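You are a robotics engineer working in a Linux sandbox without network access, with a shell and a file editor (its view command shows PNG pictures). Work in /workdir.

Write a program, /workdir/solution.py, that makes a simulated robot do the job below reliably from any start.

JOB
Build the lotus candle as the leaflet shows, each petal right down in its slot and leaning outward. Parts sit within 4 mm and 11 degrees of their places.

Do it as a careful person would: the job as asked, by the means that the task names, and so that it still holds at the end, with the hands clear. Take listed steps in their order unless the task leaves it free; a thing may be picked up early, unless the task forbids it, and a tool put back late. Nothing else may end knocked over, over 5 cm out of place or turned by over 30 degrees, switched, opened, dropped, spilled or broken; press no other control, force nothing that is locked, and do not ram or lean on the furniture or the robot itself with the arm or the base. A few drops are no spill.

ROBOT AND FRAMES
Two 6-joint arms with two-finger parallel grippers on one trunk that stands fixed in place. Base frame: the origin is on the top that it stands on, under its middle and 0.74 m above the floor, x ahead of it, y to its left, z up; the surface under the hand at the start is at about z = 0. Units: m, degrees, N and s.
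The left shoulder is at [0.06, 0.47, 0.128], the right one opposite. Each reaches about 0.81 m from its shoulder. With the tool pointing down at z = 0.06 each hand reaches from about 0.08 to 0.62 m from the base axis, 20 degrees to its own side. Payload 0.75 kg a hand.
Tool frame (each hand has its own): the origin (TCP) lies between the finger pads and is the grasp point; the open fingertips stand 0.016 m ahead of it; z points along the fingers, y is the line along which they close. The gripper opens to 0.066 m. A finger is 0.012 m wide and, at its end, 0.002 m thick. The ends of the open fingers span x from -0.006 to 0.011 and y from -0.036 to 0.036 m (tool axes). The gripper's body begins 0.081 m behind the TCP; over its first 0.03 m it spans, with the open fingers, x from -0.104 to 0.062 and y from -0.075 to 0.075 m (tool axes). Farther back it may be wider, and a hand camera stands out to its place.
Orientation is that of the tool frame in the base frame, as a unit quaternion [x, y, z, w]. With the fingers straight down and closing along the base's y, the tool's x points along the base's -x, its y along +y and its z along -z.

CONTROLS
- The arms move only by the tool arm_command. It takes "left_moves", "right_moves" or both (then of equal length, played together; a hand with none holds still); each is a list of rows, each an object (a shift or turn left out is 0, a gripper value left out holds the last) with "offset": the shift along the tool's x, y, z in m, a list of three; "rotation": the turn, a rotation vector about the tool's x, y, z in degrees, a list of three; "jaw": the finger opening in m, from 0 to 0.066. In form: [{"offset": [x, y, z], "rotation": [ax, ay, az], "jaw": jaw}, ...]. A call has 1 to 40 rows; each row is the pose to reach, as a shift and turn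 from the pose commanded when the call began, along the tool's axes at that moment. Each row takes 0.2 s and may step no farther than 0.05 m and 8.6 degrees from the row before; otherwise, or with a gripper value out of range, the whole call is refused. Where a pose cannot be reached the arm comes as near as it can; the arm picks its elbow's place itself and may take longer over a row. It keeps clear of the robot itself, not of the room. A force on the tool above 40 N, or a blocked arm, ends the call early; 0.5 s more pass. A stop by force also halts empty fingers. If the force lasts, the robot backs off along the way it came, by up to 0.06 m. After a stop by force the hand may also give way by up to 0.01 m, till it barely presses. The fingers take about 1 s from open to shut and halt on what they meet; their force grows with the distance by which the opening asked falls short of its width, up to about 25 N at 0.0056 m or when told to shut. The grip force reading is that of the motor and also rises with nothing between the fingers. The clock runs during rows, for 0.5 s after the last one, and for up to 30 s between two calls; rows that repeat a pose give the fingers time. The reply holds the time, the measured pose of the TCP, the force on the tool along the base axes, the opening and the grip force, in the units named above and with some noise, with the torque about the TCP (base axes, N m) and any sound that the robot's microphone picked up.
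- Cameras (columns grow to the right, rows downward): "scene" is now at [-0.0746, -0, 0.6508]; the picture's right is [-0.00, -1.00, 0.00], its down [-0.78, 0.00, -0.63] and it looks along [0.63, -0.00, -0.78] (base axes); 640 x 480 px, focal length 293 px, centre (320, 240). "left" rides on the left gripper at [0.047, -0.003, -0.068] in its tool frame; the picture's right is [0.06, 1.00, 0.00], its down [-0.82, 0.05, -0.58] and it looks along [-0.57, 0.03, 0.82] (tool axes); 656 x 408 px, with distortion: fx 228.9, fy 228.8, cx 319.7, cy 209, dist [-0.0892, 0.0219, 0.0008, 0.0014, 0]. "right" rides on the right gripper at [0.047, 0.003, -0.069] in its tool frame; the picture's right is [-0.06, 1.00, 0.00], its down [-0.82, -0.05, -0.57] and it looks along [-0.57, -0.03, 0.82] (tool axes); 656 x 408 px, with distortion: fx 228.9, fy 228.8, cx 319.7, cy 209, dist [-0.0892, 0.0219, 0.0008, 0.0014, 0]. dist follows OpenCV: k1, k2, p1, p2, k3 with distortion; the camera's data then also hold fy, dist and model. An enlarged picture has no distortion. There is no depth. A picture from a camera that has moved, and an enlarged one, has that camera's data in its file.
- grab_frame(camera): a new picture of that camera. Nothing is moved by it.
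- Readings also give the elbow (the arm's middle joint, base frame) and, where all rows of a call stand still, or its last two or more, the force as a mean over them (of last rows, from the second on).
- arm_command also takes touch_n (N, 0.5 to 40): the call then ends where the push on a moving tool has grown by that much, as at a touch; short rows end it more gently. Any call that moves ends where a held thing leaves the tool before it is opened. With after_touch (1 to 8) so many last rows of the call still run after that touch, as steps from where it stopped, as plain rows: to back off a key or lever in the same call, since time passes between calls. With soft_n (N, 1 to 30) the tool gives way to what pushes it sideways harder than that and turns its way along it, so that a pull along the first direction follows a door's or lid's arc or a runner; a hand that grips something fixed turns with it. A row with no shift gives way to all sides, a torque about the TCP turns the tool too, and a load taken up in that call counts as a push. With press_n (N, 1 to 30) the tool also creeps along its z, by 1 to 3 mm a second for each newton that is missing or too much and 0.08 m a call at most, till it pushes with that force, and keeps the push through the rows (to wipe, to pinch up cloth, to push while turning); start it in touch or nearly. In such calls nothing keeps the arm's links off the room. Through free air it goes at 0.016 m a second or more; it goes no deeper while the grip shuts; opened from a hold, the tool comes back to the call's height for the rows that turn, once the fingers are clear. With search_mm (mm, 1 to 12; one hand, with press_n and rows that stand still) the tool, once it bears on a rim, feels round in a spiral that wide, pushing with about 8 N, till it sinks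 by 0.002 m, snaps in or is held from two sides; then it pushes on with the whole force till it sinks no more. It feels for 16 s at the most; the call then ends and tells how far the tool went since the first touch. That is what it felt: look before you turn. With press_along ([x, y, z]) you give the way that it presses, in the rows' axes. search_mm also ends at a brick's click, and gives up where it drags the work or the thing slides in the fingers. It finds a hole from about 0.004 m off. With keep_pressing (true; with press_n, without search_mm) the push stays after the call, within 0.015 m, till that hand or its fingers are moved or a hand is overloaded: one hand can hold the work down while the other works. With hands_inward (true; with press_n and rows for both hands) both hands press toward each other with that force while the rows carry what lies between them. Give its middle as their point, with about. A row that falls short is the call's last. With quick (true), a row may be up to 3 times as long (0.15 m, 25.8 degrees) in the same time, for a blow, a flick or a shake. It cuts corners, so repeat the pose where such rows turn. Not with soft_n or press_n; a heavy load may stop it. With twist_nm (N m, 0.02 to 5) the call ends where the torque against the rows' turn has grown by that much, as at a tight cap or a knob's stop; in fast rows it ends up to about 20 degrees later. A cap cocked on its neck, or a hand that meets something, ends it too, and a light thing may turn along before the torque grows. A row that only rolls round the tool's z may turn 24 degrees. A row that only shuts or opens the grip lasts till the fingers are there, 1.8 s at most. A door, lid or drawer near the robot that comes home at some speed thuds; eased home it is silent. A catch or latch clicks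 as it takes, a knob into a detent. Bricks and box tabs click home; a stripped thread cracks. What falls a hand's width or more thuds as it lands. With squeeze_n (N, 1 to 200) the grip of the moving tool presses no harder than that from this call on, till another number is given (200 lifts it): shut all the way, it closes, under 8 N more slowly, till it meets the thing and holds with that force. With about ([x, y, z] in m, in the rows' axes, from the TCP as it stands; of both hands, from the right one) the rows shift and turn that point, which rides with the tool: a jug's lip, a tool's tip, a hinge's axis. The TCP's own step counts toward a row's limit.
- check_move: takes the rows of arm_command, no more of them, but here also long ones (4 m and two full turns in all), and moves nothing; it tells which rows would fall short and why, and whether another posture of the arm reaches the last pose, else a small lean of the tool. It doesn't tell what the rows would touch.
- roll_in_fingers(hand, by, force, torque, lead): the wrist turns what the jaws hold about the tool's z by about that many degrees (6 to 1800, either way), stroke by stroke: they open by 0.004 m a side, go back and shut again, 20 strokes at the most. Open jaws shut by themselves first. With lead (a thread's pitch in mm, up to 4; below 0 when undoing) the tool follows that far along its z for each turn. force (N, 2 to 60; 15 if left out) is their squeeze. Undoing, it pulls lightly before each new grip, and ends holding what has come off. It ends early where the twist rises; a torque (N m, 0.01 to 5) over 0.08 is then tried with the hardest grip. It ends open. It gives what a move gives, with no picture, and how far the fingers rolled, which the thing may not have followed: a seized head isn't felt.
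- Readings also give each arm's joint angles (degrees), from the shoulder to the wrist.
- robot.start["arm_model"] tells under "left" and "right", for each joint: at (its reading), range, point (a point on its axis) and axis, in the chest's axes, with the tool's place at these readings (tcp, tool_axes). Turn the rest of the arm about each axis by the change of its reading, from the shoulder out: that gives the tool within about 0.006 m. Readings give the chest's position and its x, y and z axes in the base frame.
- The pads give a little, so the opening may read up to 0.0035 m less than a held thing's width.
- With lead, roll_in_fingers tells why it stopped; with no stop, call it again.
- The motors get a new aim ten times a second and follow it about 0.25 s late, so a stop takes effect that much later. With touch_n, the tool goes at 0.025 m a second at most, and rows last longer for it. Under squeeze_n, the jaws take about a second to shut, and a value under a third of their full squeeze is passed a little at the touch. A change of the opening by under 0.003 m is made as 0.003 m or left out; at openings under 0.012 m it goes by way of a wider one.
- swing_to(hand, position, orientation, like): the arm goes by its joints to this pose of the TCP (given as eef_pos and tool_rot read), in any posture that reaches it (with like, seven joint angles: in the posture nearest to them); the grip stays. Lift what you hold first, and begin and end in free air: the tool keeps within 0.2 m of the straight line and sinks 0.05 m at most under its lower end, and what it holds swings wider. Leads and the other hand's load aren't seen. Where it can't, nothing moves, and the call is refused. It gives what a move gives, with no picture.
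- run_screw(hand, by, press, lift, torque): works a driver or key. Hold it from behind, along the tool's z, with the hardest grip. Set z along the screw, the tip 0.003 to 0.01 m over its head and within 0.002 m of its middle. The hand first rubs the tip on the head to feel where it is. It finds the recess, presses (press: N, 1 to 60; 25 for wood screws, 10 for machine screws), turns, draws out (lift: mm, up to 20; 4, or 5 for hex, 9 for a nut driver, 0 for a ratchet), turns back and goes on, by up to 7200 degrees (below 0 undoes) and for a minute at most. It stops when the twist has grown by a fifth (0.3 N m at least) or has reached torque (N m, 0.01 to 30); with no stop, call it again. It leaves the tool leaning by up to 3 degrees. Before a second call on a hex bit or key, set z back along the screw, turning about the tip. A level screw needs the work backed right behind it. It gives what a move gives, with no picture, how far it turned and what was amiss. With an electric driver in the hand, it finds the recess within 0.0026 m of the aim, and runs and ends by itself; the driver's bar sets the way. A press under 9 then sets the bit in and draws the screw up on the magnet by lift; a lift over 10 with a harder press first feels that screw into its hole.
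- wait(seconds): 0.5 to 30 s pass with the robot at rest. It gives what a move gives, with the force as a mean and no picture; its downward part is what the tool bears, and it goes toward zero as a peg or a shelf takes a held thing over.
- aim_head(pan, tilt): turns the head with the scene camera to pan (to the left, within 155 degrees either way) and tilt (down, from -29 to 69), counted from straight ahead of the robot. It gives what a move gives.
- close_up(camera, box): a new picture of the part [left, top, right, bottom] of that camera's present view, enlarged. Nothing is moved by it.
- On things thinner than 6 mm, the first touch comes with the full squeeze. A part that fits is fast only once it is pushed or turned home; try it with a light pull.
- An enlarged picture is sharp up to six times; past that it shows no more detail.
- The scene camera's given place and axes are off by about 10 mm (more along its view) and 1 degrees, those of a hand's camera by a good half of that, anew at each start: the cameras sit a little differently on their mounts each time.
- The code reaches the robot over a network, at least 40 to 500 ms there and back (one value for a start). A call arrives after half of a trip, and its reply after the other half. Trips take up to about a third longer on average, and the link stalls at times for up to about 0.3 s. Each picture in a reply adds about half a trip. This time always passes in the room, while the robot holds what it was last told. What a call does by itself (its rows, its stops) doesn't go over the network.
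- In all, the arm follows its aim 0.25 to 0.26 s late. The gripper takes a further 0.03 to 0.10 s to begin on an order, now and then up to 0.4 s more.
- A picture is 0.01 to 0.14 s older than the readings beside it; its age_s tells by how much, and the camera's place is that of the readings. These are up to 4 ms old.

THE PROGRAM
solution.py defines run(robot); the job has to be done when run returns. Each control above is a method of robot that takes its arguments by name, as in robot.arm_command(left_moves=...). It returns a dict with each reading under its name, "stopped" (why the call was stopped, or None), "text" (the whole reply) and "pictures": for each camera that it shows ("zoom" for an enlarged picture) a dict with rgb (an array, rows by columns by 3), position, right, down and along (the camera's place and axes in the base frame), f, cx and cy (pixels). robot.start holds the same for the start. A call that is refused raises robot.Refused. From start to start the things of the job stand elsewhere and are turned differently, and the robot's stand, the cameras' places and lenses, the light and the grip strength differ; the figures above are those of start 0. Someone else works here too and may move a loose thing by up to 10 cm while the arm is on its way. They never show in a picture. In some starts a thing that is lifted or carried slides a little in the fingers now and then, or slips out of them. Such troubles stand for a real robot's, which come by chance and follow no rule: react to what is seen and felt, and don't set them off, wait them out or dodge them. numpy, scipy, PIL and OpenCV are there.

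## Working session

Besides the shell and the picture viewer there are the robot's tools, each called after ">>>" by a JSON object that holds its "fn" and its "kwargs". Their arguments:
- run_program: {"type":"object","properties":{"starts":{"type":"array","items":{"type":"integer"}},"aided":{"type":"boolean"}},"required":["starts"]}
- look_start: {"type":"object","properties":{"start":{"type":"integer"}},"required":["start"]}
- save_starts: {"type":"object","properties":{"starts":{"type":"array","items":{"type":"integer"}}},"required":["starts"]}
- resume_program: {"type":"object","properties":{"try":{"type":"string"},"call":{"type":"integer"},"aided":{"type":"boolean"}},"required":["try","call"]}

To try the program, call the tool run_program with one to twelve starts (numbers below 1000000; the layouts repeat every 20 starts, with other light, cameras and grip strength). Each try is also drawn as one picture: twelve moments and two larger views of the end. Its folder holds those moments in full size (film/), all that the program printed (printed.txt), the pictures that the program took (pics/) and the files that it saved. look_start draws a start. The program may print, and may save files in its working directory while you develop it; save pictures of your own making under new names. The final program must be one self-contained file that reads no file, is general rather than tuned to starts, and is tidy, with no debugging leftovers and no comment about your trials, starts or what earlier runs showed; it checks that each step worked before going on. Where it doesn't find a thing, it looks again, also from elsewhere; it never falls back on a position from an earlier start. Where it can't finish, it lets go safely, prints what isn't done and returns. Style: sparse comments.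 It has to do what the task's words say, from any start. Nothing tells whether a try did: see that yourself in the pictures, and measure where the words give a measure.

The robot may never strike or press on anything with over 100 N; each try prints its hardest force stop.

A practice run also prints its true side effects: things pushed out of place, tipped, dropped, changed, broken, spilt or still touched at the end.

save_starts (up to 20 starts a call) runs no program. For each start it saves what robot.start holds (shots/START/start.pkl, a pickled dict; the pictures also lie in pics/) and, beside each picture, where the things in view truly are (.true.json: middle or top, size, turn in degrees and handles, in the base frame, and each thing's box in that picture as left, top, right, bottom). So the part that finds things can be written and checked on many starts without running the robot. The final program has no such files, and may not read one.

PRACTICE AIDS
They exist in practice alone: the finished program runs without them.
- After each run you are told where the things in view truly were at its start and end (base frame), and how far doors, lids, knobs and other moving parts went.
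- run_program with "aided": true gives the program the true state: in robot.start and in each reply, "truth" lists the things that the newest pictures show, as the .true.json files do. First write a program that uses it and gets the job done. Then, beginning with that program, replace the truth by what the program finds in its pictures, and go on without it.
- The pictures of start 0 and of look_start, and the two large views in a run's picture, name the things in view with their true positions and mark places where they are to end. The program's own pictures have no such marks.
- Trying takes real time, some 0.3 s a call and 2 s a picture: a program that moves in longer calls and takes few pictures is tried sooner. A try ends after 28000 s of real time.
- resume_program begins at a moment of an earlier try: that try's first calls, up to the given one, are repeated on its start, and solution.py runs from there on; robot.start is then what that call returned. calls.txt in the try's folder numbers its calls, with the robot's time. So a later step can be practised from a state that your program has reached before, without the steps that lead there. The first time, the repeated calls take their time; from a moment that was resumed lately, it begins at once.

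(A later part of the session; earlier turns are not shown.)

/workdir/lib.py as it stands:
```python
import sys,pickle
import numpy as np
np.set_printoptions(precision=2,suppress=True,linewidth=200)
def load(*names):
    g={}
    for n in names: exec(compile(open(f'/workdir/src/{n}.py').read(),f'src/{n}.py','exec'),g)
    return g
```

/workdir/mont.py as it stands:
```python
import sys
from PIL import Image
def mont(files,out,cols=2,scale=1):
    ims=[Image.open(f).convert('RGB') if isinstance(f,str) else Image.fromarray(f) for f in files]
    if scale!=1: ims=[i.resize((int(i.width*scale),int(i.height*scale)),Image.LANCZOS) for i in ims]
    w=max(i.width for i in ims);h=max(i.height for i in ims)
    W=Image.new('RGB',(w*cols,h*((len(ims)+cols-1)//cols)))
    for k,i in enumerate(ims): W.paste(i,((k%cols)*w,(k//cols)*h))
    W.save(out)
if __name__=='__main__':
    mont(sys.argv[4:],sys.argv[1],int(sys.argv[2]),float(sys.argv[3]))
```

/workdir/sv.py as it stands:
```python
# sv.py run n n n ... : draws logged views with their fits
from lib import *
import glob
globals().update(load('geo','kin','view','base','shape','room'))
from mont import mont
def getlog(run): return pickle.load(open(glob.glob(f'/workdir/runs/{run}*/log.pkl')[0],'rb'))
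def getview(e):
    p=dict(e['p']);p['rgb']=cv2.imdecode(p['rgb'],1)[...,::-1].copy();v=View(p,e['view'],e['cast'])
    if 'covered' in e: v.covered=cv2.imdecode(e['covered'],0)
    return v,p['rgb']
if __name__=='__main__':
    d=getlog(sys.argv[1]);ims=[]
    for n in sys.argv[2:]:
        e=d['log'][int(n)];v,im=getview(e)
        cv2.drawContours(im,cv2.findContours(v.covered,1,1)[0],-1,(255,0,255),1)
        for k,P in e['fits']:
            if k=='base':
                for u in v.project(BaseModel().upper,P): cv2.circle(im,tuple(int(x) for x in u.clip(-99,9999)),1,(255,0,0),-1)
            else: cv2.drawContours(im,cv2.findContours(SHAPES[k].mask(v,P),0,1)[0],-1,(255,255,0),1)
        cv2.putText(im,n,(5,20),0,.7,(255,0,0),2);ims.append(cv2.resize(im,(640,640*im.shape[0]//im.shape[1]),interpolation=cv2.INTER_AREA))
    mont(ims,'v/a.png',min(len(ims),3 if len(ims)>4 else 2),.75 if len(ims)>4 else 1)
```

>>> {"fn": "run_program", "kwargs": {"starts": [24,20,25,30,39,37,29,33,21,22,23,36]}}

```text
start 24: the program ran to its end; ended at 1048 s after 545 calls; force stops 0; side effects: none; picture: runs/023_start24/film.png
truly, at the start (base frame, m): lotus base middle [0.333, 0.007, 0.026], turned -95.0 degrees; lotus petal middle [0.27, 0.327, 0.035], turned -92.0 degrees; lotus petal middle [0.267, 0.257, 0.035], turned -92.0 degrees; lotus petal middle [0.264, 0.187, 0.035], turned -92.0 degrees; lotus petal middle [0.382, 0.392, 0.002], turned -165.0 degrees; lotus petal middle [0.337, 0.254, 0.035], turned -92.0 degrees; lotus petal middle [0.334, 0.184, 0.035], turned -92.0 degrees; lotus petal middle [0.552, 0.226, 0.004], turned 179.0 degrees; lotus petal middle [0.405, 0.199, 0.035], turned -92.0 degrees; lotus petal middle [0.151,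 -0.239, 0.039], turned -71.0 degrees; lotus petal middle [0.174, -0.305, 0.039], turned -71.0 degrees; lotus petal middle [0.196, -0.372, 0.039], turned -71.0 degrees; lotus petal middle [0.218, -0.216, 0.039], turned -71.0 degrees; lotus petal middle [0.24, -0.283, 0.039], turned -71.0 degrees; lotus petal middle [0.262, -0.349, 0.039], turned -71.0 degrees; lotus petal middle [0.275, -0.188, 0.038], turned -71.0 degrees
truly, at the end (base frame, m): lotus base middle [0.333, 0.007, 0.026], turned -95.0 degrees; lotus petal middle [0.419, 0.034, 0.04], turned -73.0 degrees; lotus petal middle [0.36, -0.078, 0.04], turned -163.0 degrees; lotus petal middle [0.248, -0.019, 0.04], turned 107.0 degrees; lotus petal middle [0.413, -0.034, 0.04], turned -118.0 degrees; lotus petal middle [0.375, 0.087, 0.04], turned -28.0 degrees; lotus petal middle [0.254, 0.049, 0.04], turned 62.0 degrees; lotus petal middle [0.292, -0.072, 0.04], turned 152.0 degrees; lotus petal middle [0.307, 0.093, 0.04], turned 17.0 degrees; lotus petal middle [0.358, -0.047, 0.057], turned -155.0 degrees; lotus petal middle [0.308, 0.062, 0.057], turned 25.0 degrees; lotus petal middle [0.299, -0.042, 0.057], turned 145.0 degrees; lotus petal middle [0.393, 0.002, 0.057], turned -95.0 degrees; lotus petal middle [0.273, 0.013, 0.057], turned 85.0 degrees; lotus petal middle [0.368, 0.057, 0.057], turned -35.0 degrees; lotus petal middle [0.312, 0.033, 0.069], turned 40.0 degrees
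The lotus candle is built.
time 1044 calls 545 seated 19

start 20: the program ran to its end; ended at 929 s after 564 calls; force stops 0; side effects: none; picture: runs/023_start20/film.png
truly, at the start (base frame, m): lotus base middle [0.342, 0.015, 0.026], turned -94.0 degrees; lotus petal middle [0.224, 0.357, 0.035], turned -99.0 degrees; lotus petal middle [0.212, 0.288, 0.035], turned -99.0 degrees; lotus petal middle [0.201, 0.219, 0.035], turned -99.0 degrees; lotus petal middle [0.321, 0.399, 0.002], turned 84.0 degrees; lotus petal middle [0.281, 0.277, 0.035], turned -99.0 degrees; lotus petal middle [0.27, 0.208, 0.035], turned -99.0 degrees; lotus petal middle [0.497, 0.228, 0.002], turned 56.0 degrees; lotus petal middle [0.342, 0.214, 0.035], turned -99.0 degrees; lotus petal middle [0.188, -0.28, 0.039], turned -57.0 degrees; lotus petal middle [0.226, -0.339, 0.039], turned -57.0 degrees; lotus petal middle [0.264, -0.398, 0.039], turned -57.0 degrees; lotus petal middle [0.247, -0.242, 0.039], turned -57.0 degrees; lotus petal middle [0.285, -0.301, 0.039], turned -57.0 degrees; lotus petal middle [0.323, -0.36, 0.039], turned -57.0 degrees; lotus petal middle [0.295, -0.201, 0.038], turned -57.0 degrees
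truly, at the end (base frame, m): lotus base middle [0.342, 0.015, 0.026], turned -94.0 degrees; lotus petal middle [0.369, -0.07, 0.04], turned -162.0 degrees; lotus petal middle [0.427, 0.043, 0.04], turned -72.0 degrees; lotus petal middle [0.257, -0.012, 0.04], turned 108.0 degrees; lotus petal middle [0.302, -0.065, 0.04], turned 153.0 degrees; lotus petal middle [0.383, 0.095, 0.04], turned -27.0 degrees; lotus petal middle [0.262, 0.056, 0.04], turned 63.0 degrees; lotus petal middle [0.422, -0.025, 0.04], turned -117.0 degrees; lotus petal middle [0.314, 0.1, 0.04], turned 18.0 degrees; lotus petal middle [0.308, -0.035, 0.057], turned 146.0 degrees; lotus petal middle [0.402, 0.011, 0.057], turned -94.0 degrees; lotus petal middle [0.316, 0.069, 0.057], turned 26.0 degrees; lotus petal middle [0.368, -0.039, 0.057], turned -154.0 degrees; lotus petal middle [0.282, 0.02, 0.057], turned 86.0 degrees; lotus petal middle [0.376, 0.065, 0.057], turned -34.0 degrees; lotus petal middle [0.367, 0.037, 0.069], turned -49.0 degrees
The lotus candle is built.
time 928 calls 564 seated 19

start 25: the program ran to its end; ended at 1049 s after 579 calls; force stops 0; side effects: none; picture: runs/023_start25/film.png
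truly, at the start (base frame, m): lotus base middle [0.345, -0.021, 0.026], turned -95.0 degrees; lotus petal middle [0.287, 0.326, 0.035], turned -90.0 degrees; lotus petal middle [0.224, 0.263, 0.002], turned -19.0 degrees; lotus petal middle [0.287, 0.186, 0.035], turned -90.0 degrees; lotus petal middle [0.357, 0.326, 0.035], turned -90.0 degrees; lotus petal middle [0.357, 0.256, 0.035], turned -90.0 degrees; lotus petal middle [0.357, 0.186, 0.035], turned -90.0 degrees; lotus petal middle [0.369, 0.447, 0.002], turned -62.0 degrees; lotus petal middle [0.427, 0.203, 0.035], turned -90.0 degrees; lotus petal middle [0.248, -0.214, 0.039], turned -92.0 degrees; lotus petal middle [0.245, -0.284, 0.039], turned -92.0 degrees; lotus petal middle [0.243, -0.354, 0.039], turned -92.0 degrees; lotus petal middle [0.317, -0.216, 0.039], turned -92.0 degrees; lotus petal middle [0.315, -0.286, 0.039], turned -92.0 degrees; lotus petal middle [0.313, -0.356, 0.039], turned -92.0 degrees; lotus petal middle [0.381, -0.21, 0.038], turned -92.0 degrees
truly, at the end (base frame, m): lotus base middle [0.345, -0.021, 0.026], turned -95.0 degrees; lotus petal middle [0.26, -0.049, 0.04], turned 108.0 degrees; lotus petal middle [0.425, -0.061, 0.04], turned -117.0 degrees; lotus petal middle [0.386, 0.059, 0.04], turned -27.0 degrees; lotus petal middle [0.43, 0.007, 0.04], turned -72.0 degrees; lotus petal middle [0.373, -0.106, 0.04], turned -162.0 degrees; lotus petal middle [0.265, 0.02, 0.04], turned 63.0 degrees; lotus petal middle [0.304, -0.101, 0.04], turned 153.0 degrees; lotus petal middle [0.317, 0.064, 0.04], turned 18.0 degrees; lotus petal middle [0.378, 0.029, 0.057], turned -35.0 degrees; lotus petal middle [0.371, -0.075, 0.057], turned -155.0 degrees; lotus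 petal middle [0.285, -0.016, 0.057], turned 85.0 degrees; lotus petal middle [0.405, -0.025, 0.057], turned -95.0 degrees; lotus petal middle [0.319, 0.033, 0.057], turned 25.0 degrees; lotus petal middle [0.311, -0.07, 0.057], turned 145.0 degrees; lotus petal middle [0.324, 0.005, 0.069], turned 40.0 degrees
The lotus candle is built.
time 1046 calls 579 seated 19

start 30: the program ran to its end; ended at 1254 s after 558 calls; force stops 0; side effects: none; picture: runs/023_start30/film.png
truly, at the start (base frame, m): lotus base middle [0.29, -0.094, 0.026], turned -90.0 degrees; lotus petal middle [0.276, 0.23, 0.035], turned -90.0 degrees; lotus petal middle [0.14, 0.057, 0.002], turned 129.0 degrees; lotus petal middle [0.276, 0.09, 0.035], turned -90.0 degrees; lotus petal middle [0.202, 0.304, 0.002], turned 180.0 degrees; lotus petal middle [0.346, 0.16, 0.035], turned -90.0 degrees; lotus petal middle [0.346, 0.09, 0.035], turned -90.0 degrees; lotus petal middle [0.439, 0.175, 0.019], turned 118.0 degrees; lotus petal middle [0.416, 0.107, 0.035], turned -90.0 degrees; lotus petal middle [0.189, -0.288, 0.002], turned -82.0 degrees; lotus petal middle [0.281, -0.369, 0.039], turned -93.0 degrees; lotus petal middle [0.227, -0.441, 0.015], turned -114.0 degrees; lotus petal middle [0.355, -0.303, 0.039], turned -93.0 degrees; lotus petal middle [0.351, -0.373, 0.039], turned -93.0 degrees; lotus petal middle [0.348, -0.443, 0.039], turned -93.0 degrees; lotus petal middle [0.418, -0.297, 0.038], turned -93.0 degrees
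truly, at the end (base frame, m): lotus base middle [0.29, -0.094, 0.026], turned -90.0 degrees; lotus petal middle [0.207, -0.06, 0.04], turned 67.0 degrees; lotus petal middle [0.372, -0.129, 0.04], turned -113.0 degrees; lotus petal middle [0.206, -0.128, 0.04], turned 112.0 degrees; lotus petal middle [0.324, -0.177, 0.04], turned -158.0 degrees; lotus petal middle [0.325, -0.012, 0.04], turned -23.0 degrees; lotus petal middle [0.372, -0.06, 0.04], turned -68.0 degrees; lotus petal middle [0.254, -0.177, 0.04], turned 157.0 degrees; lotus petal middle [0.256, -0.011, 0.04], turned 22.0 degrees; lotus petal middle [0.35, -0.095, 0.057], turned -90.0 degrees; lotus petal middle [0.32, -0.043, 0.057], turned -30.0 degrees; lotus petal middle [0.259, -0.146, 0.057], turned 150.0 degrees; lotus petal middle [0.23, -0.094, 0.057], turned 90.0 degrees; lotus petal middle [0.26, -0.042, 0.057], turned 30.0 degrees; lotus petal middle [0.319, -0.146, 0.057], turned -150.0 degrees; lotus petal middle [0.313, -0.071, 0.069], turned -45.0 degrees
The lotus candle is built.
time 1249 calls 558 seated 19

start 39: the program ran to its end; ended at 1303 s after 591 calls; force stops 0; side effects: none; picture: runs/023_start39/film.png
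truly, at the start (base frame, m): lotus base middle [0.293, -0.029, 0.026], turned -95.0 degrees; lotus petal middle [0.226, 0.28, 0.035], turned -90.0 degrees; lotus petal middle [0.226, 0.21, 0.035], turned -90.0 degrees; lotus petal middle [0.226, 0.14, 0.035], turned -90.0 degrees; lotus petal middle [0.194, 0.355, 0.002], turned 94.0 degrees; lotus petal middle [0.296, 0.21, 0.035], turned -90.0 degrees; lotus petal middle [0.296, 0.14, 0.035], turned -90.0 degrees; lotus petal middle [0.487, 0.271, 0.002], turned 159.0 degrees; lotus petal middle [0.366, 0.157, 0.035], turned -90.0 degrees; lotus petal middle [0.19, -0.256, 0.002], turned -177.0 degrees; lotus petal middle [0.238, -0.306, 0.039], turned -96.0 degrees; lotus petal middle [0.119, -0.357, 0.002], turned 114.0 degrees; lotus petal middle [0.315, -0.244, 0.039], turned -96.0 degrees; lotus petal middle [0.308, -0.314, 0.039], turned -96.0 degrees; lotus petal middle [0.3, -0.383, 0.039], turned -96.0 degrees; lotus petal middle [0.379, -0.242, 0.038], turned -96.0 degrees
truly, at the end (base frame, m): lotus base middle [0.293, -0.029, 0.026], turned -95.0 degrees; lotus petal middle [0.335, 0.05, 0.04], turned -28.0 degrees; lotus petal middle [0.319, -0.115, 0.04], turned -163.0 degrees; lotus petal middle [0.267, 0.057, 0.04], turned 17.0 degrees; lotus petal middle [0.373, -0.07, 0.04], turned -118.0 degrees; lotus petal middle [0.214, 0.013, 0.04], turned 62.0 degrees; lotus petal middle [0.378, -0.002, 0.04], turned -73.0 degrees; lotus petal middle [0.251, -0.108, 0.04], turned 152.0 degrees; lotus petal middle [0.208, -0.056, 0.04], turned 107.0 degrees; lotus petal middle [0.353, -0.034, 0.057], turned -95.0 degrees; lotus petal middle [0.327, 0.02, 0.057], turned -35.0 degrees; lotus petal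 middle [0.259, -0.078, 0.057], turned 145.0 degrees; lotus petal middle [0.233, -0.023, 0.057], turned 85.0 degrees; lotus petal middle [0.319, -0.083, 0.057], turned -155.0 degrees; lotus petal middle [0.268, 0.026, 0.057], turned 25.0 degrees; lotus petal middle [0.319, -0.008, 0.069], turned -50.0 degrees
The lotus candle is built.
time 1298 calls 591 seated 19

start 37: the program ran to its end; ended at 1022 s after 513 calls; force stops 0; side effects: none; picture: runs/023_start37/film.png
truly, at the start (base frame, m): lotus base middle [0.346, -0.11, 0.026], turned -91.0 degrees; lotus petal middle [0.203, 0.217, 0.019], turned -107.0 degrees; lotus petal middle [0.246, 0.15, 0.035], turned -86.0 degrees; lotus petal middle [0.251, 0.08, 0.035], turned -86.0 degrees; lotus petal middle [0.377, 0.345, 0.002], turned 113.0 degrees; lotus petal middle [0.316, 0.155, 0.035], turned -86.0 degrees; lotus petal middle [0.321, 0.085, 0.035], turned -86.0 degrees; lotus petal middle [0.411, 0.202, 0.019], turned 58.0 degrees; lotus petal middle [0.389, 0.107, 0.035], turned -86.0 degrees; lotus petal middle [0.292, -0.313, 0.039], turned -108.0 degrees; lotus petal middle [0.27, -0.38, 0.039], turned -108.0 degrees; lotus petal middle [0.249, -0.447, 0.039], turned -108.0 degrees; lotus petal middle [0.358, -0.335, 0.039], turned -108.0 degrees; lotus petal middle [0.337, -0.401, 0.039], turned -108.0 degrees; lotus petal middle [0.316, -0.468, 0.039], turned -108.0 degrees; lotus petal middle [0.421, -0.345, 0.038], turned -108.0 degrees
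truly, at the end (base frame, m): lotus base middle [0.346, -0.11, 0.026], turned -91.0 degrees; lotus petal middle [0.428, -0.146, 0.04], turned -114.0 degrees; lotus petal middle [0.43, -0.077, 0.04], turned -69.0 degrees; lotus petal middle [0.379, -0.193, 0.04], turned -159.0 degrees; lotus petal middle [0.311, -0.192, 0.04], turned 156.0 degrees; lotus petal middle [0.314, -0.026, 0.04], turned 21.0 degrees; lotus petal middle [0.263, -0.142, 0.04], turned 111.0 degrees; lotus petal middle [0.264, -0.074, 0.04], turned 66.0 degrees; lotus petal middle [0.382, -0.027, 0.04], turned -24.0 degrees; lotus petal middle [0.378, -0.058, 0.057], turned -31.0 degrees; lotus petal middle [0.286, -0.109, 0.057], turned 89.0 degrees; lotus petal middle [0.406, -0.111, 0.057], turned -91.0 degrees; lotus petal middle [0.376, -0.162, 0.057], turned -151.0 degrees; lotus petal middle [0.315, -0.161, 0.057], turned 149.0 degrees; lotus petal middle [0.318, -0.057, 0.057], turned 29.0 degrees; lotus petal middle [0.37, -0.087, 0.069], turned -46.0 degrees
The lotus candle is built.
time 1020 calls 513 seated 19

start 29: the program ran to its end; ended at 966 s after 483 calls; force stops 0; side effects: none; picture: runs/023_start29/film.png
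truly, at the start (base frame, m): lotus base middle [0.335, -0.095, 0.026], turned -84.0 degrees; lotus petal middle [0.276, 0.23, 0.035], turned -90.0 degrees; lotus petal middle [0.276, 0.16, 0.035], turned -90.0 degrees; lotus petal middle [0.276, 0.09, 0.035], turned -90.0 degrees; lotus petal middle [0.255, 0.348, 0.002], turned 42.0 degrees; lotus petal middle [0.346, 0.16, 0.035], turned -90.0 degrees; lotus petal middle [0.346, 0.09, 0.035], turned -90.0 degrees; lotus petal middle [0.47, 0.311, 0.002], turned -172.0 degrees; lotus petal middle [0.416, 0.107, 0.035], turned -90.0 degrees; lotus petal middle [0.237, -0.308, 0.039], turned -92.0 degrees; lotus petal middle [0.235, -0.378, 0.039], turned -92.0 degrees; lotus petal middle [0.233, -0.448, 0.039], turned -92.0 degrees; lotus petal middle [0.307, -0.31, 0.039], turned -92.0 degrees; lotus petal middle [0.305, -0.38, 0.039], turned -92.0 degrees; lotus petal middle [0.303, -0.45, 0.039], turned -92.0 degrees; lotus petal middle [0.37, -0.303, 0.038], turned -92.0 degrees
truly, at the end (base frame, m): lotus base middle [0.335, -0.095, 0.026], turned -84.0 degrees; lotus petal middle [0.293, -0.017, 0.04], turned 28.0 degrees; lotus petal middle [0.25, -0.07, 0.04], turned 73.0 degrees; lotus petal middle [0.414, -0.053, 0.04], turned -62.0 degrees; lotus petal middle [0.421, -0.121, 0.04], turned -107.0 degrees; lotus petal middle [0.361, -0.01, 0.04], turned -17.0 degrees; lotus petal middle [0.31, -0.181, 0.04], turned 163.0 degrees; lotus petal middle [0.378, -0.174, 0.04], turned -152.0 degrees; lotus petal middle [0.257, -0.138, 0.04], turned 118.0 degrees; lotus petal middle [0.276, -0.102, 0.057], turned 96.0 degrees; lotus petal middle [0.36, -0.041, 0.057], turned -24.0 degrees; lotus petal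 middle [0.311, -0.15, 0.057], turned 156.0 degrees; lotus petal middle [0.395, -0.089, 0.057], turned -84.0 degrees; lotus petal middle [0.371, -0.144, 0.057], turned -144.0 degrees; lotus petal middle [0.301, -0.047, 0.057], turned 36.0 degrees; lotus petal middle [0.361, -0.116, 0.069], turned -129.0 degrees
The blue petal is not as expected; looking again.
The lotus candle is built.
time 963 calls 483 seated 19

start 33: the program ran to its end; ended at 847 s after 500 calls; force stops 0; side effects: none; picture: runs/023_start33/film.png
truly, at the start (base frame, m): lotus base middle [0.338, -0.015, 0.026], turned -84.0 degrees; lotus petal middle [0.244, 0.315, 0.035], turned -96.0 degrees; lotus petal middle [0.237, 0.245, 0.035], turned -96.0 degrees; lotus petal middle [0.145, 0.191, 0.002], turned 78.0 degrees; lotus petal middle [0.278, 0.418, 0.002], turned 154.0 degrees; lotus petal middle [0.306, 0.238, 0.035], turned -96.0 degrees; lotus petal middle [0.299, 0.168, 0.035], turned -96.0 degrees; lotus petal middle [0.437, 0.237, 0.002], turned -150.0 degrees; lotus petal middle [0.37, 0.178, 0.035], turned -96.0 degrees; lotus petal middle [0.224, -0.196, 0.039], turned -100.0 degrees; lotus petal middle [0.212, -0.265, 0.039], turned -100.0 degrees; lotus petal middle [0.2, -0.334, 0.039], turned -100.0 degrees; lotus petal middle [0.293, -0.209, 0.039], turned -100.0 degrees; lotus petal middle [0.281, -0.277, 0.039], turned -100.0 degrees; lotus petal middle [0.269, -0.346, 0.039], turned -100.0 degrees; lotus petal middle [0.357, -0.211, 0.038], turned -100.0 degrees
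truly, at the end (base frame, m): lotus base middle [0.338, -0.015, 0.026], turned -84.0 degrees; lotus petal middle [0.259, -0.058, 0.04], turned 118.0 degrees; lotus petal middle [0.363, 0.071, 0.04], turned -17.0 degrees; lotus petal middle [0.312, -0.101, 0.04], turned 163.0 degrees; lotus petal middle [0.38, -0.094, 0.04], turned -152.0 degrees; lotus petal middle [0.295, 0.064, 0.04], turned 28.0 degrees; lotus petal middle [0.252, 0.011, 0.04], turned 73.0 degrees; lotus petal middle [0.423, -0.04, 0.04], turned -107.0 degrees; lotus petal middle [0.417, 0.027, 0.04], turned -62.0 degrees; lotus petal middle [0.278, -0.021, 0.057], turned 96.0 degrees; lotus petal middle [0.363, 0.04, 0.057], turned -24.0 degrees; lotus petal middle [0.372, -0.064, 0.057], turned -144.0 degrees; lotus petal middle [0.313, -0.07, 0.057], turned 156.0 degrees; lotus petal middle [0.303, 0.034, 0.057], turned 36.0 degrees; lotus petal middle [0.397, -0.009, 0.057], turned -84.0 degrees; lotus petal middle [0.359, 0.011, 0.069], turned -39.0 degrees
The lotus candle is built.
time 846 calls 500 seated 19

start 21: the program ran to its end; ended at 974 s after 537 calls; force stops 0; side effects: none; picture: runs/023_start21/film.png
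truly, at the start (base frame, m): lotus base middle [0.286, 0.048, 0.026], turned -81.0 degrees; lotus petal middle [0.233, 0.366, 0.035], turned -90.0 degrees; lotus petal middle [0.233, 0.296, 0.035], turned -90.0 degrees; lotus petal middle [0.232, 0.226, 0.035], turned -90.0 degrees; lotus petal middle [0.288, 0.437, 0.002], turned 177.0 degrees; lotus petal middle [0.303, 0.296, 0.035], turned -90.0 degrees; lotus petal middle [0.302, 0.226, 0.035], turned -90.0 degrees; lotus petal middle [0.463, 0.396, 0.002], turned -161.0 degrees; lotus petal middle [0.372, 0.243, 0.035], turned -90.0 degrees; lotus petal middle [0.138, -0.207, 0.039], turned -71.0 degrees; lotus petal middle [0.16, -0.274, 0.039], turned -71.0 degrees; lotus petal middle [0.183, -0.34, 0.039], turned -71.0 degrees; lotus petal middle [0.204, -0.185, 0.039], turned -71.0 degrees; lotus petal middle [0.227, -0.251, 0.039], turned -71.0 degrees; lotus petal middle [0.249, -0.317, 0.039], turned -71.0 degrees; lotus petal middle [0.261, -0.156, 0.038], turned -71.0 degrees
truly, at the end (base frame, m): lotus base middle [0.286, 0.048, 0.026], turned -81.0 degrees; lotus petal middle [0.307, 0.135, 0.04], turned -13.0 degrees; lotus petal middle [0.21, 0.001, 0.04], turned 122.0 degrees; lotus petal middle [0.334, -0.028, 0.04], turned -148.0 degrees; lotus petal middle [0.265, -0.039, 0.04], turned 167.0 degrees; lotus petal middle [0.239, 0.124, 0.04], turned 32.0 degrees; lotus petal middle [0.199, 0.069, 0.04], turned 77.0 degrees; lotus petal middle [0.373, 0.027, 0.04], turned -103.0 degrees; lotus petal middle [0.362, 0.096, 0.04], turned -58.0 degrees; lotus petal middle [0.227, 0.038, 0.057], turned 99.0 degrees; lotus petal middle [0.346, 0.058, 0.057], turned -81.0 degrees; lotus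 petal middle [0.265, -0.008, 0.057], turned 159.0 degrees; lotus petal middle [0.325, 0.002, 0.057], turned -141.0 degrees; lotus petal middle [0.307, 0.104, 0.057], turned -21.0 degrees; lotus petal middle [0.249, 0.095, 0.057], turned 39.0 degrees; lotus petal middle [0.259, 0.067, 0.069], turned 54.0 degrees
The lotus candle is built.
time 972 calls 537 seated 19

start 22: the program ran to its end; ended at 1127 s after 590 calls; force stops 0; side effects: none; picture: runs/023_start22/film.png
truly, at the start (base frame, m): lotus base middle [0.311, -0.083, 0.026], turned -95.0 degrees; lotus petal middle [0.253, 0.236, 0.035], turned -89.0 degrees; lotus petal middle [0.254, 0.166, 0.035], turned -89.0 degrees; lotus petal middle [0.255, 0.096, 0.035], turned -89.0 degrees; lotus petal middle [0.349, 0.36, 0.002], turned -65.0 degrees; lotus petal middle [0.324, 0.167, 0.035], turned -89.0 degrees; lotus petal middle [0.325, 0.097, 0.035], turned -89.0 degrees; lotus petal middle [0.443, 0.228, 0.002], turned -3.0 degrees; lotus petal middle [0.394, 0.116, 0.035], turned -89.0 degrees; lotus petal middle [0.286, -0.265, 0.039], turned -86.0 degrees; lotus petal middle [0.29, -0.335, 0.039], turned -86.0 degrees; lotus petal middle [0.157, -0.344, 0.002], turned -111.0 degrees; lotus petal middle [0.356, -0.26, 0.039], turned -86.0 degrees; lotus petal middle [0.36, -0.33, 0.039], turned -86.0 degrees; lotus petal middle [0.364, -0.4, 0.039], turned -86.0 degrees; lotus petal middle [0.418, -0.248, 0.038], turned -86.0 degrees
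truly, at the end (base frame, m): lotus base middle [0.311, -0.083, 0.026], turned -95.0 degrees; lotus petal middle [0.284, 0.002, 0.04], turned 18.0 degrees; lotus petal middle [0.27, -0.163, 0.04], turned 153.0 degrees; lotus petal middle [0.397, -0.056, 0.04], turned -72.0 degrees; lotus petal middle [0.339, -0.168, 0.04], turned -162.0 degrees; lotus petal middle [0.231, -0.043, 0.04], turned 63.0 degrees; lotus petal middle [0.226, -0.111, 0.04], turned 108.0 degrees; lotus petal middle [0.391, -0.124, 0.04], turned -117.0 degrees; lotus petal middle [0.353, -0.004, 0.04], turned -27.0 degrees; lotus petal middle [0.346, -0.034, 0.057], turned -35.0 degrees; lotus petal middle [0.252, -0.078, 0.057], turned 85.0 degrees; lotus petal middle [0.285, -0.029, 0.057], turned 25.0 degrees; lotus petal middle [0.337, -0.137, 0.057], turned -155.0 degrees; lotus petal middle [0.277, -0.132, 0.057], turned 145.0 degrees; lotus petal middle [0.371, -0.088, 0.057], turned -95.0 degrees; lotus petal middle [0.337, -0.062, 0.069], turned -50.0 degrees
The lotus candle is built.
time 1125 calls 590 seated 19

start 23: the program ran to its end; ended at 891 s after 476 calls; force stops 0; side effects: none; picture: runs/023_start23/film.png
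truly, at the start (base frame, m): lotus base middle [0.287, -0.074, 0.026], turned -88.0 degrees; lotus petal middle [0.231, 0.26, 0.035], turned -86.0 degrees; lotus petal middle [0.236, 0.191, 0.035], turned -86.0 degrees; lotus petal middle [0.241, 0.121, 0.035], turned -86.0 degrees; lotus petal middle [0.132, 0.338, 0.002], turned -32.0 degrees; lotus petal middle [0.306, 0.196, 0.035], turned -86.0 degrees; lotus petal middle [0.311, 0.126, 0.035], turned -86.0 degrees; lotus petal middle [0.277, 0.429, 0.002], turned 41.0 degrees; lotus petal middle [0.38, 0.148, 0.035], turned -86.0 degrees; lotus petal middle [0.215, -0.245, 0.021], turned -91.0 degrees; lotus petal middle [0.239, -0.319, 0.039], turned -90.0 degrees; lotus petal middle [0.239, -0.389, 0.039], turned -90.0 degrees; lotus petal middle [0.31, -0.249, 0.039], turned -90.0 degrees; lotus petal middle [0.309, -0.319, 0.039], turned -90.0 degrees; lotus petal middle [0.309, -0.389, 0.039], turned -90.0 degrees; lotus petal middle [0.373, -0.241, 0.038], turned -90.0 degrees
truly, at the end (base frame, m): lotus base middle [0.287, -0.074, 0.026], turned -88.0 degrees; lotus petal middle [0.206, -0.112, 0.04], turned 115.0 degrees; lotus petal middle [0.249, 0.007, 0.04], turned 25.0 degrees; lotus petal middle [0.324, -0.155, 0.04], turned -155.0 degrees; lotus petal middle [0.371, -0.105, 0.04], turned -110.0 degrees; lotus petal middle [0.318, 0.01, 0.04], turned -20.0 degrees; lotus petal middle [0.203, -0.043, 0.04], turned 70.0 degrees; lotus petal middle [0.256, -0.158, 0.04], turned 160.0 degrees; lotus petal middle [0.368, -0.036, 0.04], turned -65.0 degrees; lotus petal middle [0.255, -0.023, 0.057], turned 32.0 degrees; lotus petal middle [0.227, -0.077, 0.057], turned 92.0 degrees; lotus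 petal middle [0.315, -0.021, 0.057], turned -28.0 degrees; lotus petal middle [0.319, -0.124, 0.057], turned -148.0 degrees; lotus petal middle [0.259, -0.127, 0.057], turned 152.0 degrees; lotus petal middle [0.347, -0.072, 0.057], turned -88.0 degrees; lotus petal middle [0.262, -0.052, 0.069], turned 47.0 degrees
The lotus candle is built.
time 889 calls 476 seated 19

start 36: the program ran to its end; ended at 1351 s after 679 calls; force stops 0; side effects: none; picture: runs/023_start36/film.png
truly, at the start (base frame, m): lotus base middle [0.35, -0.088, 0.026], turned -99.0 degrees; lotus petal middle [0.221, 0.233, 0.035], turned -75.0 degrees; lotus petal middle [0.239, 0.166, 0.035], turned -75.0 degrees; lotus petal middle [0.258, 0.098, 0.035], turned -75.0 degrees; lotus petal middle [0.288, 0.252, 0.035], turned -75.0 degrees; lotus petal middle [0.307, 0.184, 0.035], turned -75.0 degrees; lotus petal middle [0.325, 0.117, 0.035], turned -75.0 degrees; lotus petal middle [0.569, 0.14, 0.002], turned -134.0 degrees; lotus petal middle [0.388, 0.153, 0.035], turned -75.0 degrees; lotus petal middle [0.243, -0.302, 0.039], turned -86.0 degrees; lotus petal middle [0.248, -0.372, 0.039], turned -86.0 degrees; lotus petal middle [0.195, -0.476, 0.002], turned 158.0 degrees; lotus petal middle [0.313, -0.297, 0.039], turned -86.0 degrees; lotus petal middle [0.318, -0.367, 0.039], turned -86.0 degrees; lotus petal middle [0.322, -0.437, 0.039], turned -86.0 degrees; lotus petal middle [0.376, -0.284, 0.038], turned -86.0 degrees
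truly, at the end (base frame, m): lotus base middle [0.349, -0.088, 0.026], turned -100.0 degrees; lotus petal middle [0.397, -0.012, 0.04], turned -32.0 degrees; lotus petal middle [0.33, 0.0, 0.04], turned 13.0 degrees; lotus petal middle [0.437, -0.068, 0.04], turned -77.0 degrees; lotus petal middle [0.274, -0.04, 0.04], turned 58.0 degrees; lotus petal middle [0.262, -0.107, 0.04], turned 103.0 degrees; lotus petal middle [0.37, -0.175, 0.04], turned -167.0 degrees; lotus petal middle [0.425, -0.135, 0.04], turned -122.0 degrees; lotus petal middle [0.301, -0.163, 0.04], turned 148.0 degrees; lotus petal middle [0.388, -0.042, 0.057], turned -40.0 degrees; lotus petal middle [0.29, -0.077, 0.057], turned 80.0 degrees; lotus petal middle [0.329, -0.031, 0.057], turned 20.0 degrees; lotus petal middle [0.409, -0.098, 0.057], turned -100.0 degrees; lotus petal middle [0.366, -0.147, 0.056], turned -161.0 degrees; lotus petal middle [0.311, -0.134, 0.057], turned 140.0 degrees; lotus petal middle [0.376, -0.068, 0.069], turned -55.0 degrees
Trouble: stopped in row 13 (right hand): the held thing left the tool; the commanded pose is now the measured one
Trouble: no blue petal where one was seen
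Trouble: no blue petal where one was seen
Trouble: no blue petal where one was seen
Trouble: no blue petal where one was seen
Trouble: no blue petal where one was seen
Trouble: no blue petal where one was seen
Trouble: no blue petal where one was seen
Trouble: no blue petal where one was seen
Trouble: no blue petal where one was seen
Trouble: no blue petal where one was seen
Trouble: no blue petal where one was seen
Trouble: no blue petal where one was seen
Trouble: no blue petal where one was seen
Not seated: blue petal 8, white petal 2, white petal 4, candle 1
time 1349 calls 679 seated 15
```

```bash
cd /workdir; cat > dv.sh <<'E'
#!/bin/bash
# dv.sh RUN [from_call [lines]] : condensed dev log
awk -v f=${2:-0} '{c=$2; sub("#","",c); if (c+0>=f) print}' runs/$1/dev.txt | grep -v "glide miss\| cal \|jaw [1-9]\|v[0-9]* base 0.[5-9]\|v[0-9]* part \(0.[7-9]\|1\)\|sits True" | cut -c1-${4:-170} | head -${3:-80}
E
chmod +x dv.sh; grep -n "left the tool" runs/023_start36/dev.txt | cut -c1-100; ./dv.sh 023_start36 205 110
```

```text
320: 873.7 #454 CALL arm_command stopped in row 13 (right hand): the held thing left the tool; the c
321: 873.7 #454 >> Trouble: stopped in row 13 (right hand): the held thing left the tool; the comman
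 408.6 #206   v72 base 1.00 n27 [-1.0 0.8 -0.6|0.1 -0.1 -0.1]
 411.4 #208   sits False [0.3 -0.3 6.0|0.1 0.7 -0.1]
 419.8 #215   v75 base 1.00 n29 [-0.4 0.9 -0.7|0.1 -0.1 -0.1]
 429.1 #222 >> The blue petal is seated (7 of 19).
 429.1 #222 plan 7s left L [545.7 168.7 1.6|-44.5 53.4 -0.4]->('table', ('blue', 7)) p-100 k0.0 c0.2 open13
 451.2 #229   jaw 0.0 -> 39.8
 453.7 #231 lay [80.4 203.9 2.5|-60.0 53.9 -0.0]
 473.0 #236 plan 0s right L [80.4 203.9 2.0|-60.0 53.9 -0.0]->('blue', 7) p-20 k0.0 c0.1 open13
 494.4 #245   jaw 0.0 -> 39.8
 496.3 #247 seat ('blue', 7)
 511.1 #257 >> The blue petal is seated (8 of 19).
 516.9 #265 survey 5s v90 2 piR(243,-298) piR(247,-368) piR(317,-364) piR(313,-294) piR(322,-434) piL(194,-477) whR(376,-281) whR(379,-333) whR(383,-386) whR(386,-438) wa
 516.9 #265 examine 
 531.9 #269    part_at 0.99
 531.9 #269 identify 0s [91, 92] ('[211.7 -443.4 2.1|-110.8 67.9 1.3]', False)
 531.9 #269 plan 4s right R [231.5 -299.5 7.9|4.6 2.9 0.6]->('pink', 1) p-10 k0.0 c0.0 open13
 545.5 #273   jaw 0.0 -> 35.9
 547.4 #274 seat ('pink', 1)
 564.0 #286 >> The pink petal is seated (9 of 19).
 564.0 #286 plan 4s right R [236.1 -369.6 7.9|5.5 2.8 0.7]->('pink', 3) p-10 k0.0 c0.0 open13
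 576.1 #290   jaw 0.0 -> 35.9
 578.0 #291 seat ('pink', 3)
 596.2 #302 >> The pink petal is seated (10 of 19).
 596.2 #302 plan 3s right R [306.0 -365.1 7.9|5.6 2.9 0.7]->('pink', 5) p-10 k0.0 c0.0 open13
 611.0 #306   jaw 0.0 -> 35.9
 613.0 #307 seat ('pink', 5)
 629.8 #319 >> The pink petal is seated (11 of 19).
 629.8 #319 plan 3s right R [301.5 -294.9 7.9|4.1 3.0 0.6]->('pink', 0) p9 k0.0 c0.4 open13
 641.3 #323   jaw 0.0 -> 35.9
 643.2 #324 seat ('pink', 0)
 667.9 #344 >> The pink petal is seated (12 of 19).
 667.9 #344 plan 2s right R [310.6 -435.5 7.9|6.6 2.9 0.5]->('pink', 4) p0 k0.5 c0.7 open13
 678.6 #348   jaw 0.0 -> 35.6
 680.5 #349 seat ('pink', 4)
 707.8 #367 >> The pink petal is seated (13 of 19).
 707.8 #367 plan 2s None
 707.8 #367 plan 2s None
 707.8 #367 make_room 
 707.8 #367 push 
 720.5 #370 CALL check_move None ['every row is in reach']
 738.4 #384 survey 4s v129 2 piL(229,-508) whR(376,-281) whR(379,-333) whR(386,-438) whR(383,-386) waL(171,-122) seated 13
 738.4 #384 examine 
 752.4 #388    part_at 0.96
 752.4 #388 identify 0s [130, 131] ('[216.7 -473.9 2.0|-66.6 68.0 0.5]', False)
 752.4 #388 plan 0s right L [216.7 -473.9 2.0|-66.6 68.0 0.5]->('pink', 2) p-30 k0.0 c1.1 open13
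 763.0 #392   jaw 0.0 -> 35.9
 764.9 #394 seat ('pink', 2)
 776.8 #400   v136 part 0.69 n78 [0.1 -0.1 0.0|0.5 0.8 1.0]
 785.0 #406 >> The pink petal is seated (14 of 19).
 791.2 #414 survey 5s v141 2 whR(376,-281) whR(379,-333) whR(386,-438) whR(383,-386) waL(171,-122) seated 14
 791.2 #414 plan 1s right R [370.6 -281.4 8.1|2.0 3.5 0.1]->('white', 0) p-10 k0.6 c0.6 open13
 806.5 #418   jaw 0.0 -> 30.4
 808.4 #419 seat ('white', 0)
 821.6 #429 >> The white petal is seated (15 of 19).
 821.6 #429 plan 0s right R [377.5 -386.8 8.1|4.3 3.6 0.0]->('white', 2) p-10 k0.0 c0.7 open13
 830.9 #433   jaw 0.0 -> 29.9
 832.8 #434 seat ('white', 2)
 853.9 #447 >> The white petal is seated (16 of 19).
 853.9 #447 plan 0s right R [374.2 -334.1 8.1|2.9 3.4 0.2]->('white', 3) p-10 k0.0 c0.7 open13
 867.8 #452   jaw 0.0 -> 29.9
 869.7 #453 seat ('white', 3)
 873.7 #454 CALL arm_command stopped in row 13 (right hand): the held thing left the tool; the commanded pose is now the measured one []
 873.7 #454 >> Trouble: stopped in row 13 (right hand): the held thing left the tool; the commanded pose is now the measured one
 873.7 #454 recover 
 880.8 #464 survey 7s v157 1 whL(481,-315) whL(284,556) waL(171,-122) seated 15
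 880.8 #470 survey 6s v160 1 whL(489,-319) whL(284,556) waL(171,-122) seated 15
 880.8 #470 plan 0s None
 880.8 #470 plan 0s None
 880.8 #470 search 
 902.8 #472 examine 
 912.5 #476    part_at 0.11
 912.5 #476 identify 1s [162, 163] None
 912.5 #476 >> Trouble: no blue petal where one was seen
 912.5 #476 recover 
 921.7 #486 survey 8s v166 1 whL(491,-318) whL(292,540) waL(171,-122) seated 15
 921.7 #486 plan 0s None
 921.7 #486 plan 0s None
 921.7 #486 search 
 936.1 #488 examine 
 945.4 #492    part_at 0.06
 945.4 #492 identify 1s [168, 169] None
 945.4 #492 >> Trouble: no blue petal where one was seen
 945.4 #492 recover 
 954.3 #502 survey 6s v172 1 whL(491,-317) whL(292,540) waL(171,-122) seated 15
 954.3 #502 plan 0s None
 954.3 #502 plan 0s None
 954.3 #502 search 
 967.2 #504 examine 
 975.8 #508    part_at 0.49
 975.8 #508    part_at 0.49
 975.8 #508 identify 2s [174, 175] None
 975.8 #508 >> Trouble: no blue petal where one was seen
 975.8 #508 recover 
 990.2 #519 survey 7s v178 1 whL(484,-314) whL(284,556) waL(171,-122) seated 15
 990.2 #519 plan 0s None
 990.2 #519 plan 0s None
 990.2 #519 search 
1004.3 #521 examine 
1014.8 #525    part_at 0.39
1014.8 #525 identify 2s [180, 181] None
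1014.8 #525 >> Trouble: no blue petal where one was seen
1014.8 #525 recover 
1026.2 #535 survey 8s v184 1 whL(491,-317) whL(294,532) waL(171,-122) seated 15
1026.2 #535 plan 0s None
1026.2 #535 plan 0s None
1026.2 #535 search 
1041.4 #537 examine 
1052.5 #541    part_at 0.15
1052.5 #541 identify 2s [186, 187] None
1052.5 #541 >> Trouble: no blue petal where one was seen
```

View /workdir/runs/023_start36/film.png

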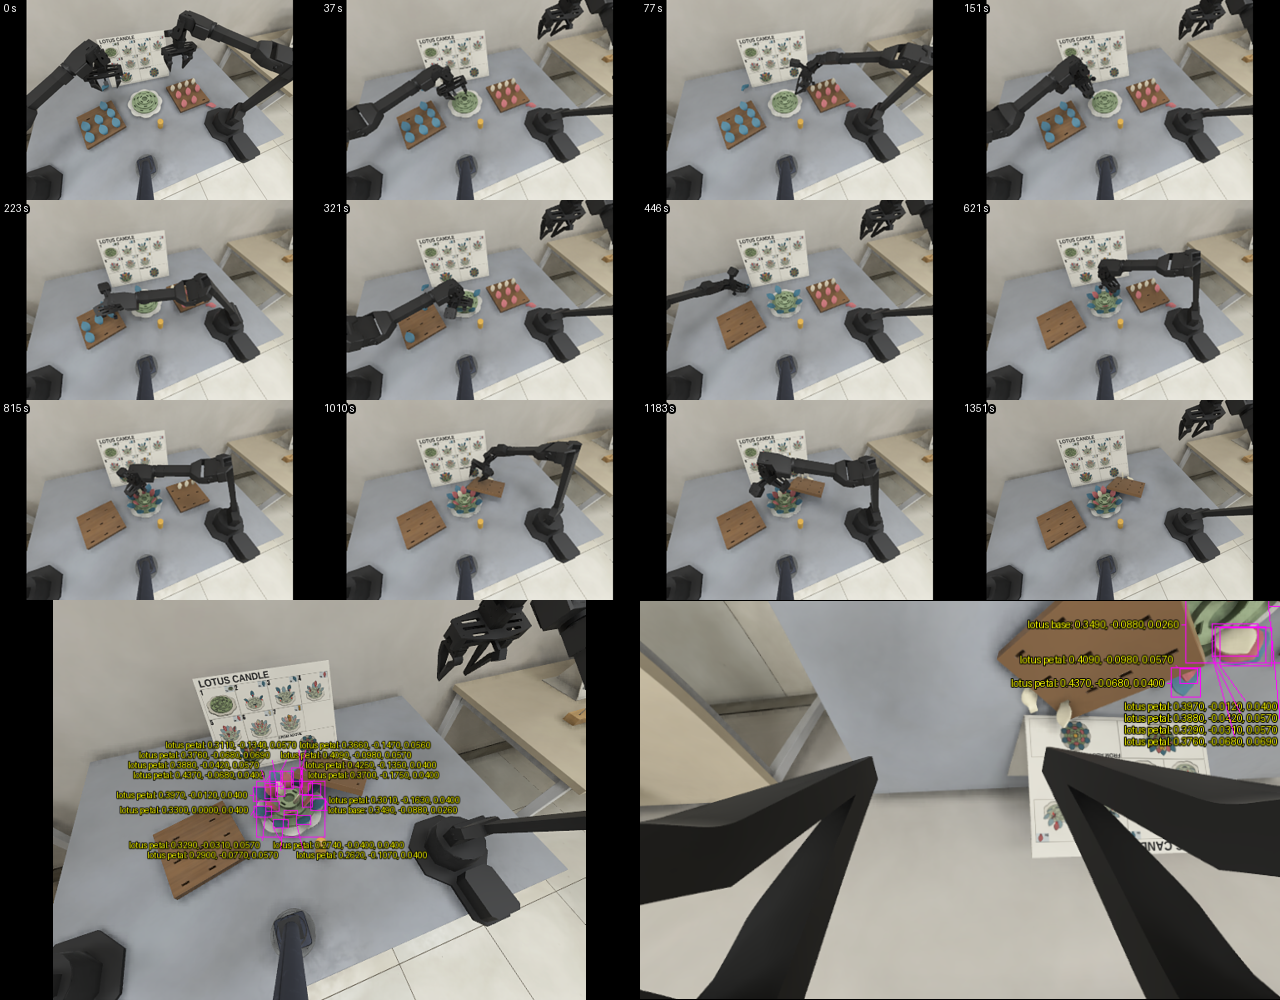

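```bash
cd /workdir && sed -n '/ 853.9 /,/ 880.8 /p' runs/023_start36/dev.txt | cut -c1-150; sed -n '449,456p' runs/023_start36/calls.txt | cut -c1-400; python sv.py 023_start36 154 155 156 157
```

```text
 853.9 #447   v153 part 0.97 n65 [1.4 -0.2 0.1|0.3 3.0 0.2]
 853.9 #447   sits True [-0.6 0.0 0.2|0.1 3.3 0.6]
 853.9 #447 >> The white petal is seated (16 of 19).
 853.9 #447 plan 0s right R [374.2 -334.1 8.1|2.9 3.4 0.2]->('white', 3) p-10 k0.0 c0.7 open13
 863.5 #450   v154 part 1.00 n65 [0.9 0.2 0.8|-0.2 -0.0 0.8]
 867.8 #452   jaw 0.0 -> 29.9
 869.7 #453   glide miss [-1.7 -0.6 -4.7]
 869.7 #453 seat ('white', 3)
 873.7 #454 CALL arm_command stopped in row 13 (right hand): the held thing left the tool; the commanded pose is now the measured one []
 873.7 #454 >> Trouble: stopped in row 13 (right hand): the held thing left the tool; the commanded pose is now the measured one
 873.7 #454 recover 
 880.8 #463   v156 base 0.65 n1023 [0.3 0.5 -0.9|0.2 -0.4 -0.4]
449 863.5 s arm_command
450 863.7 s close_up
451 866.3 s arm_command
452 867.8 s arm_command
453 869.7 s arm_command
454 873.7 s arm_command
455 875.0 s arm_command
456 875.9 s swing_to
```

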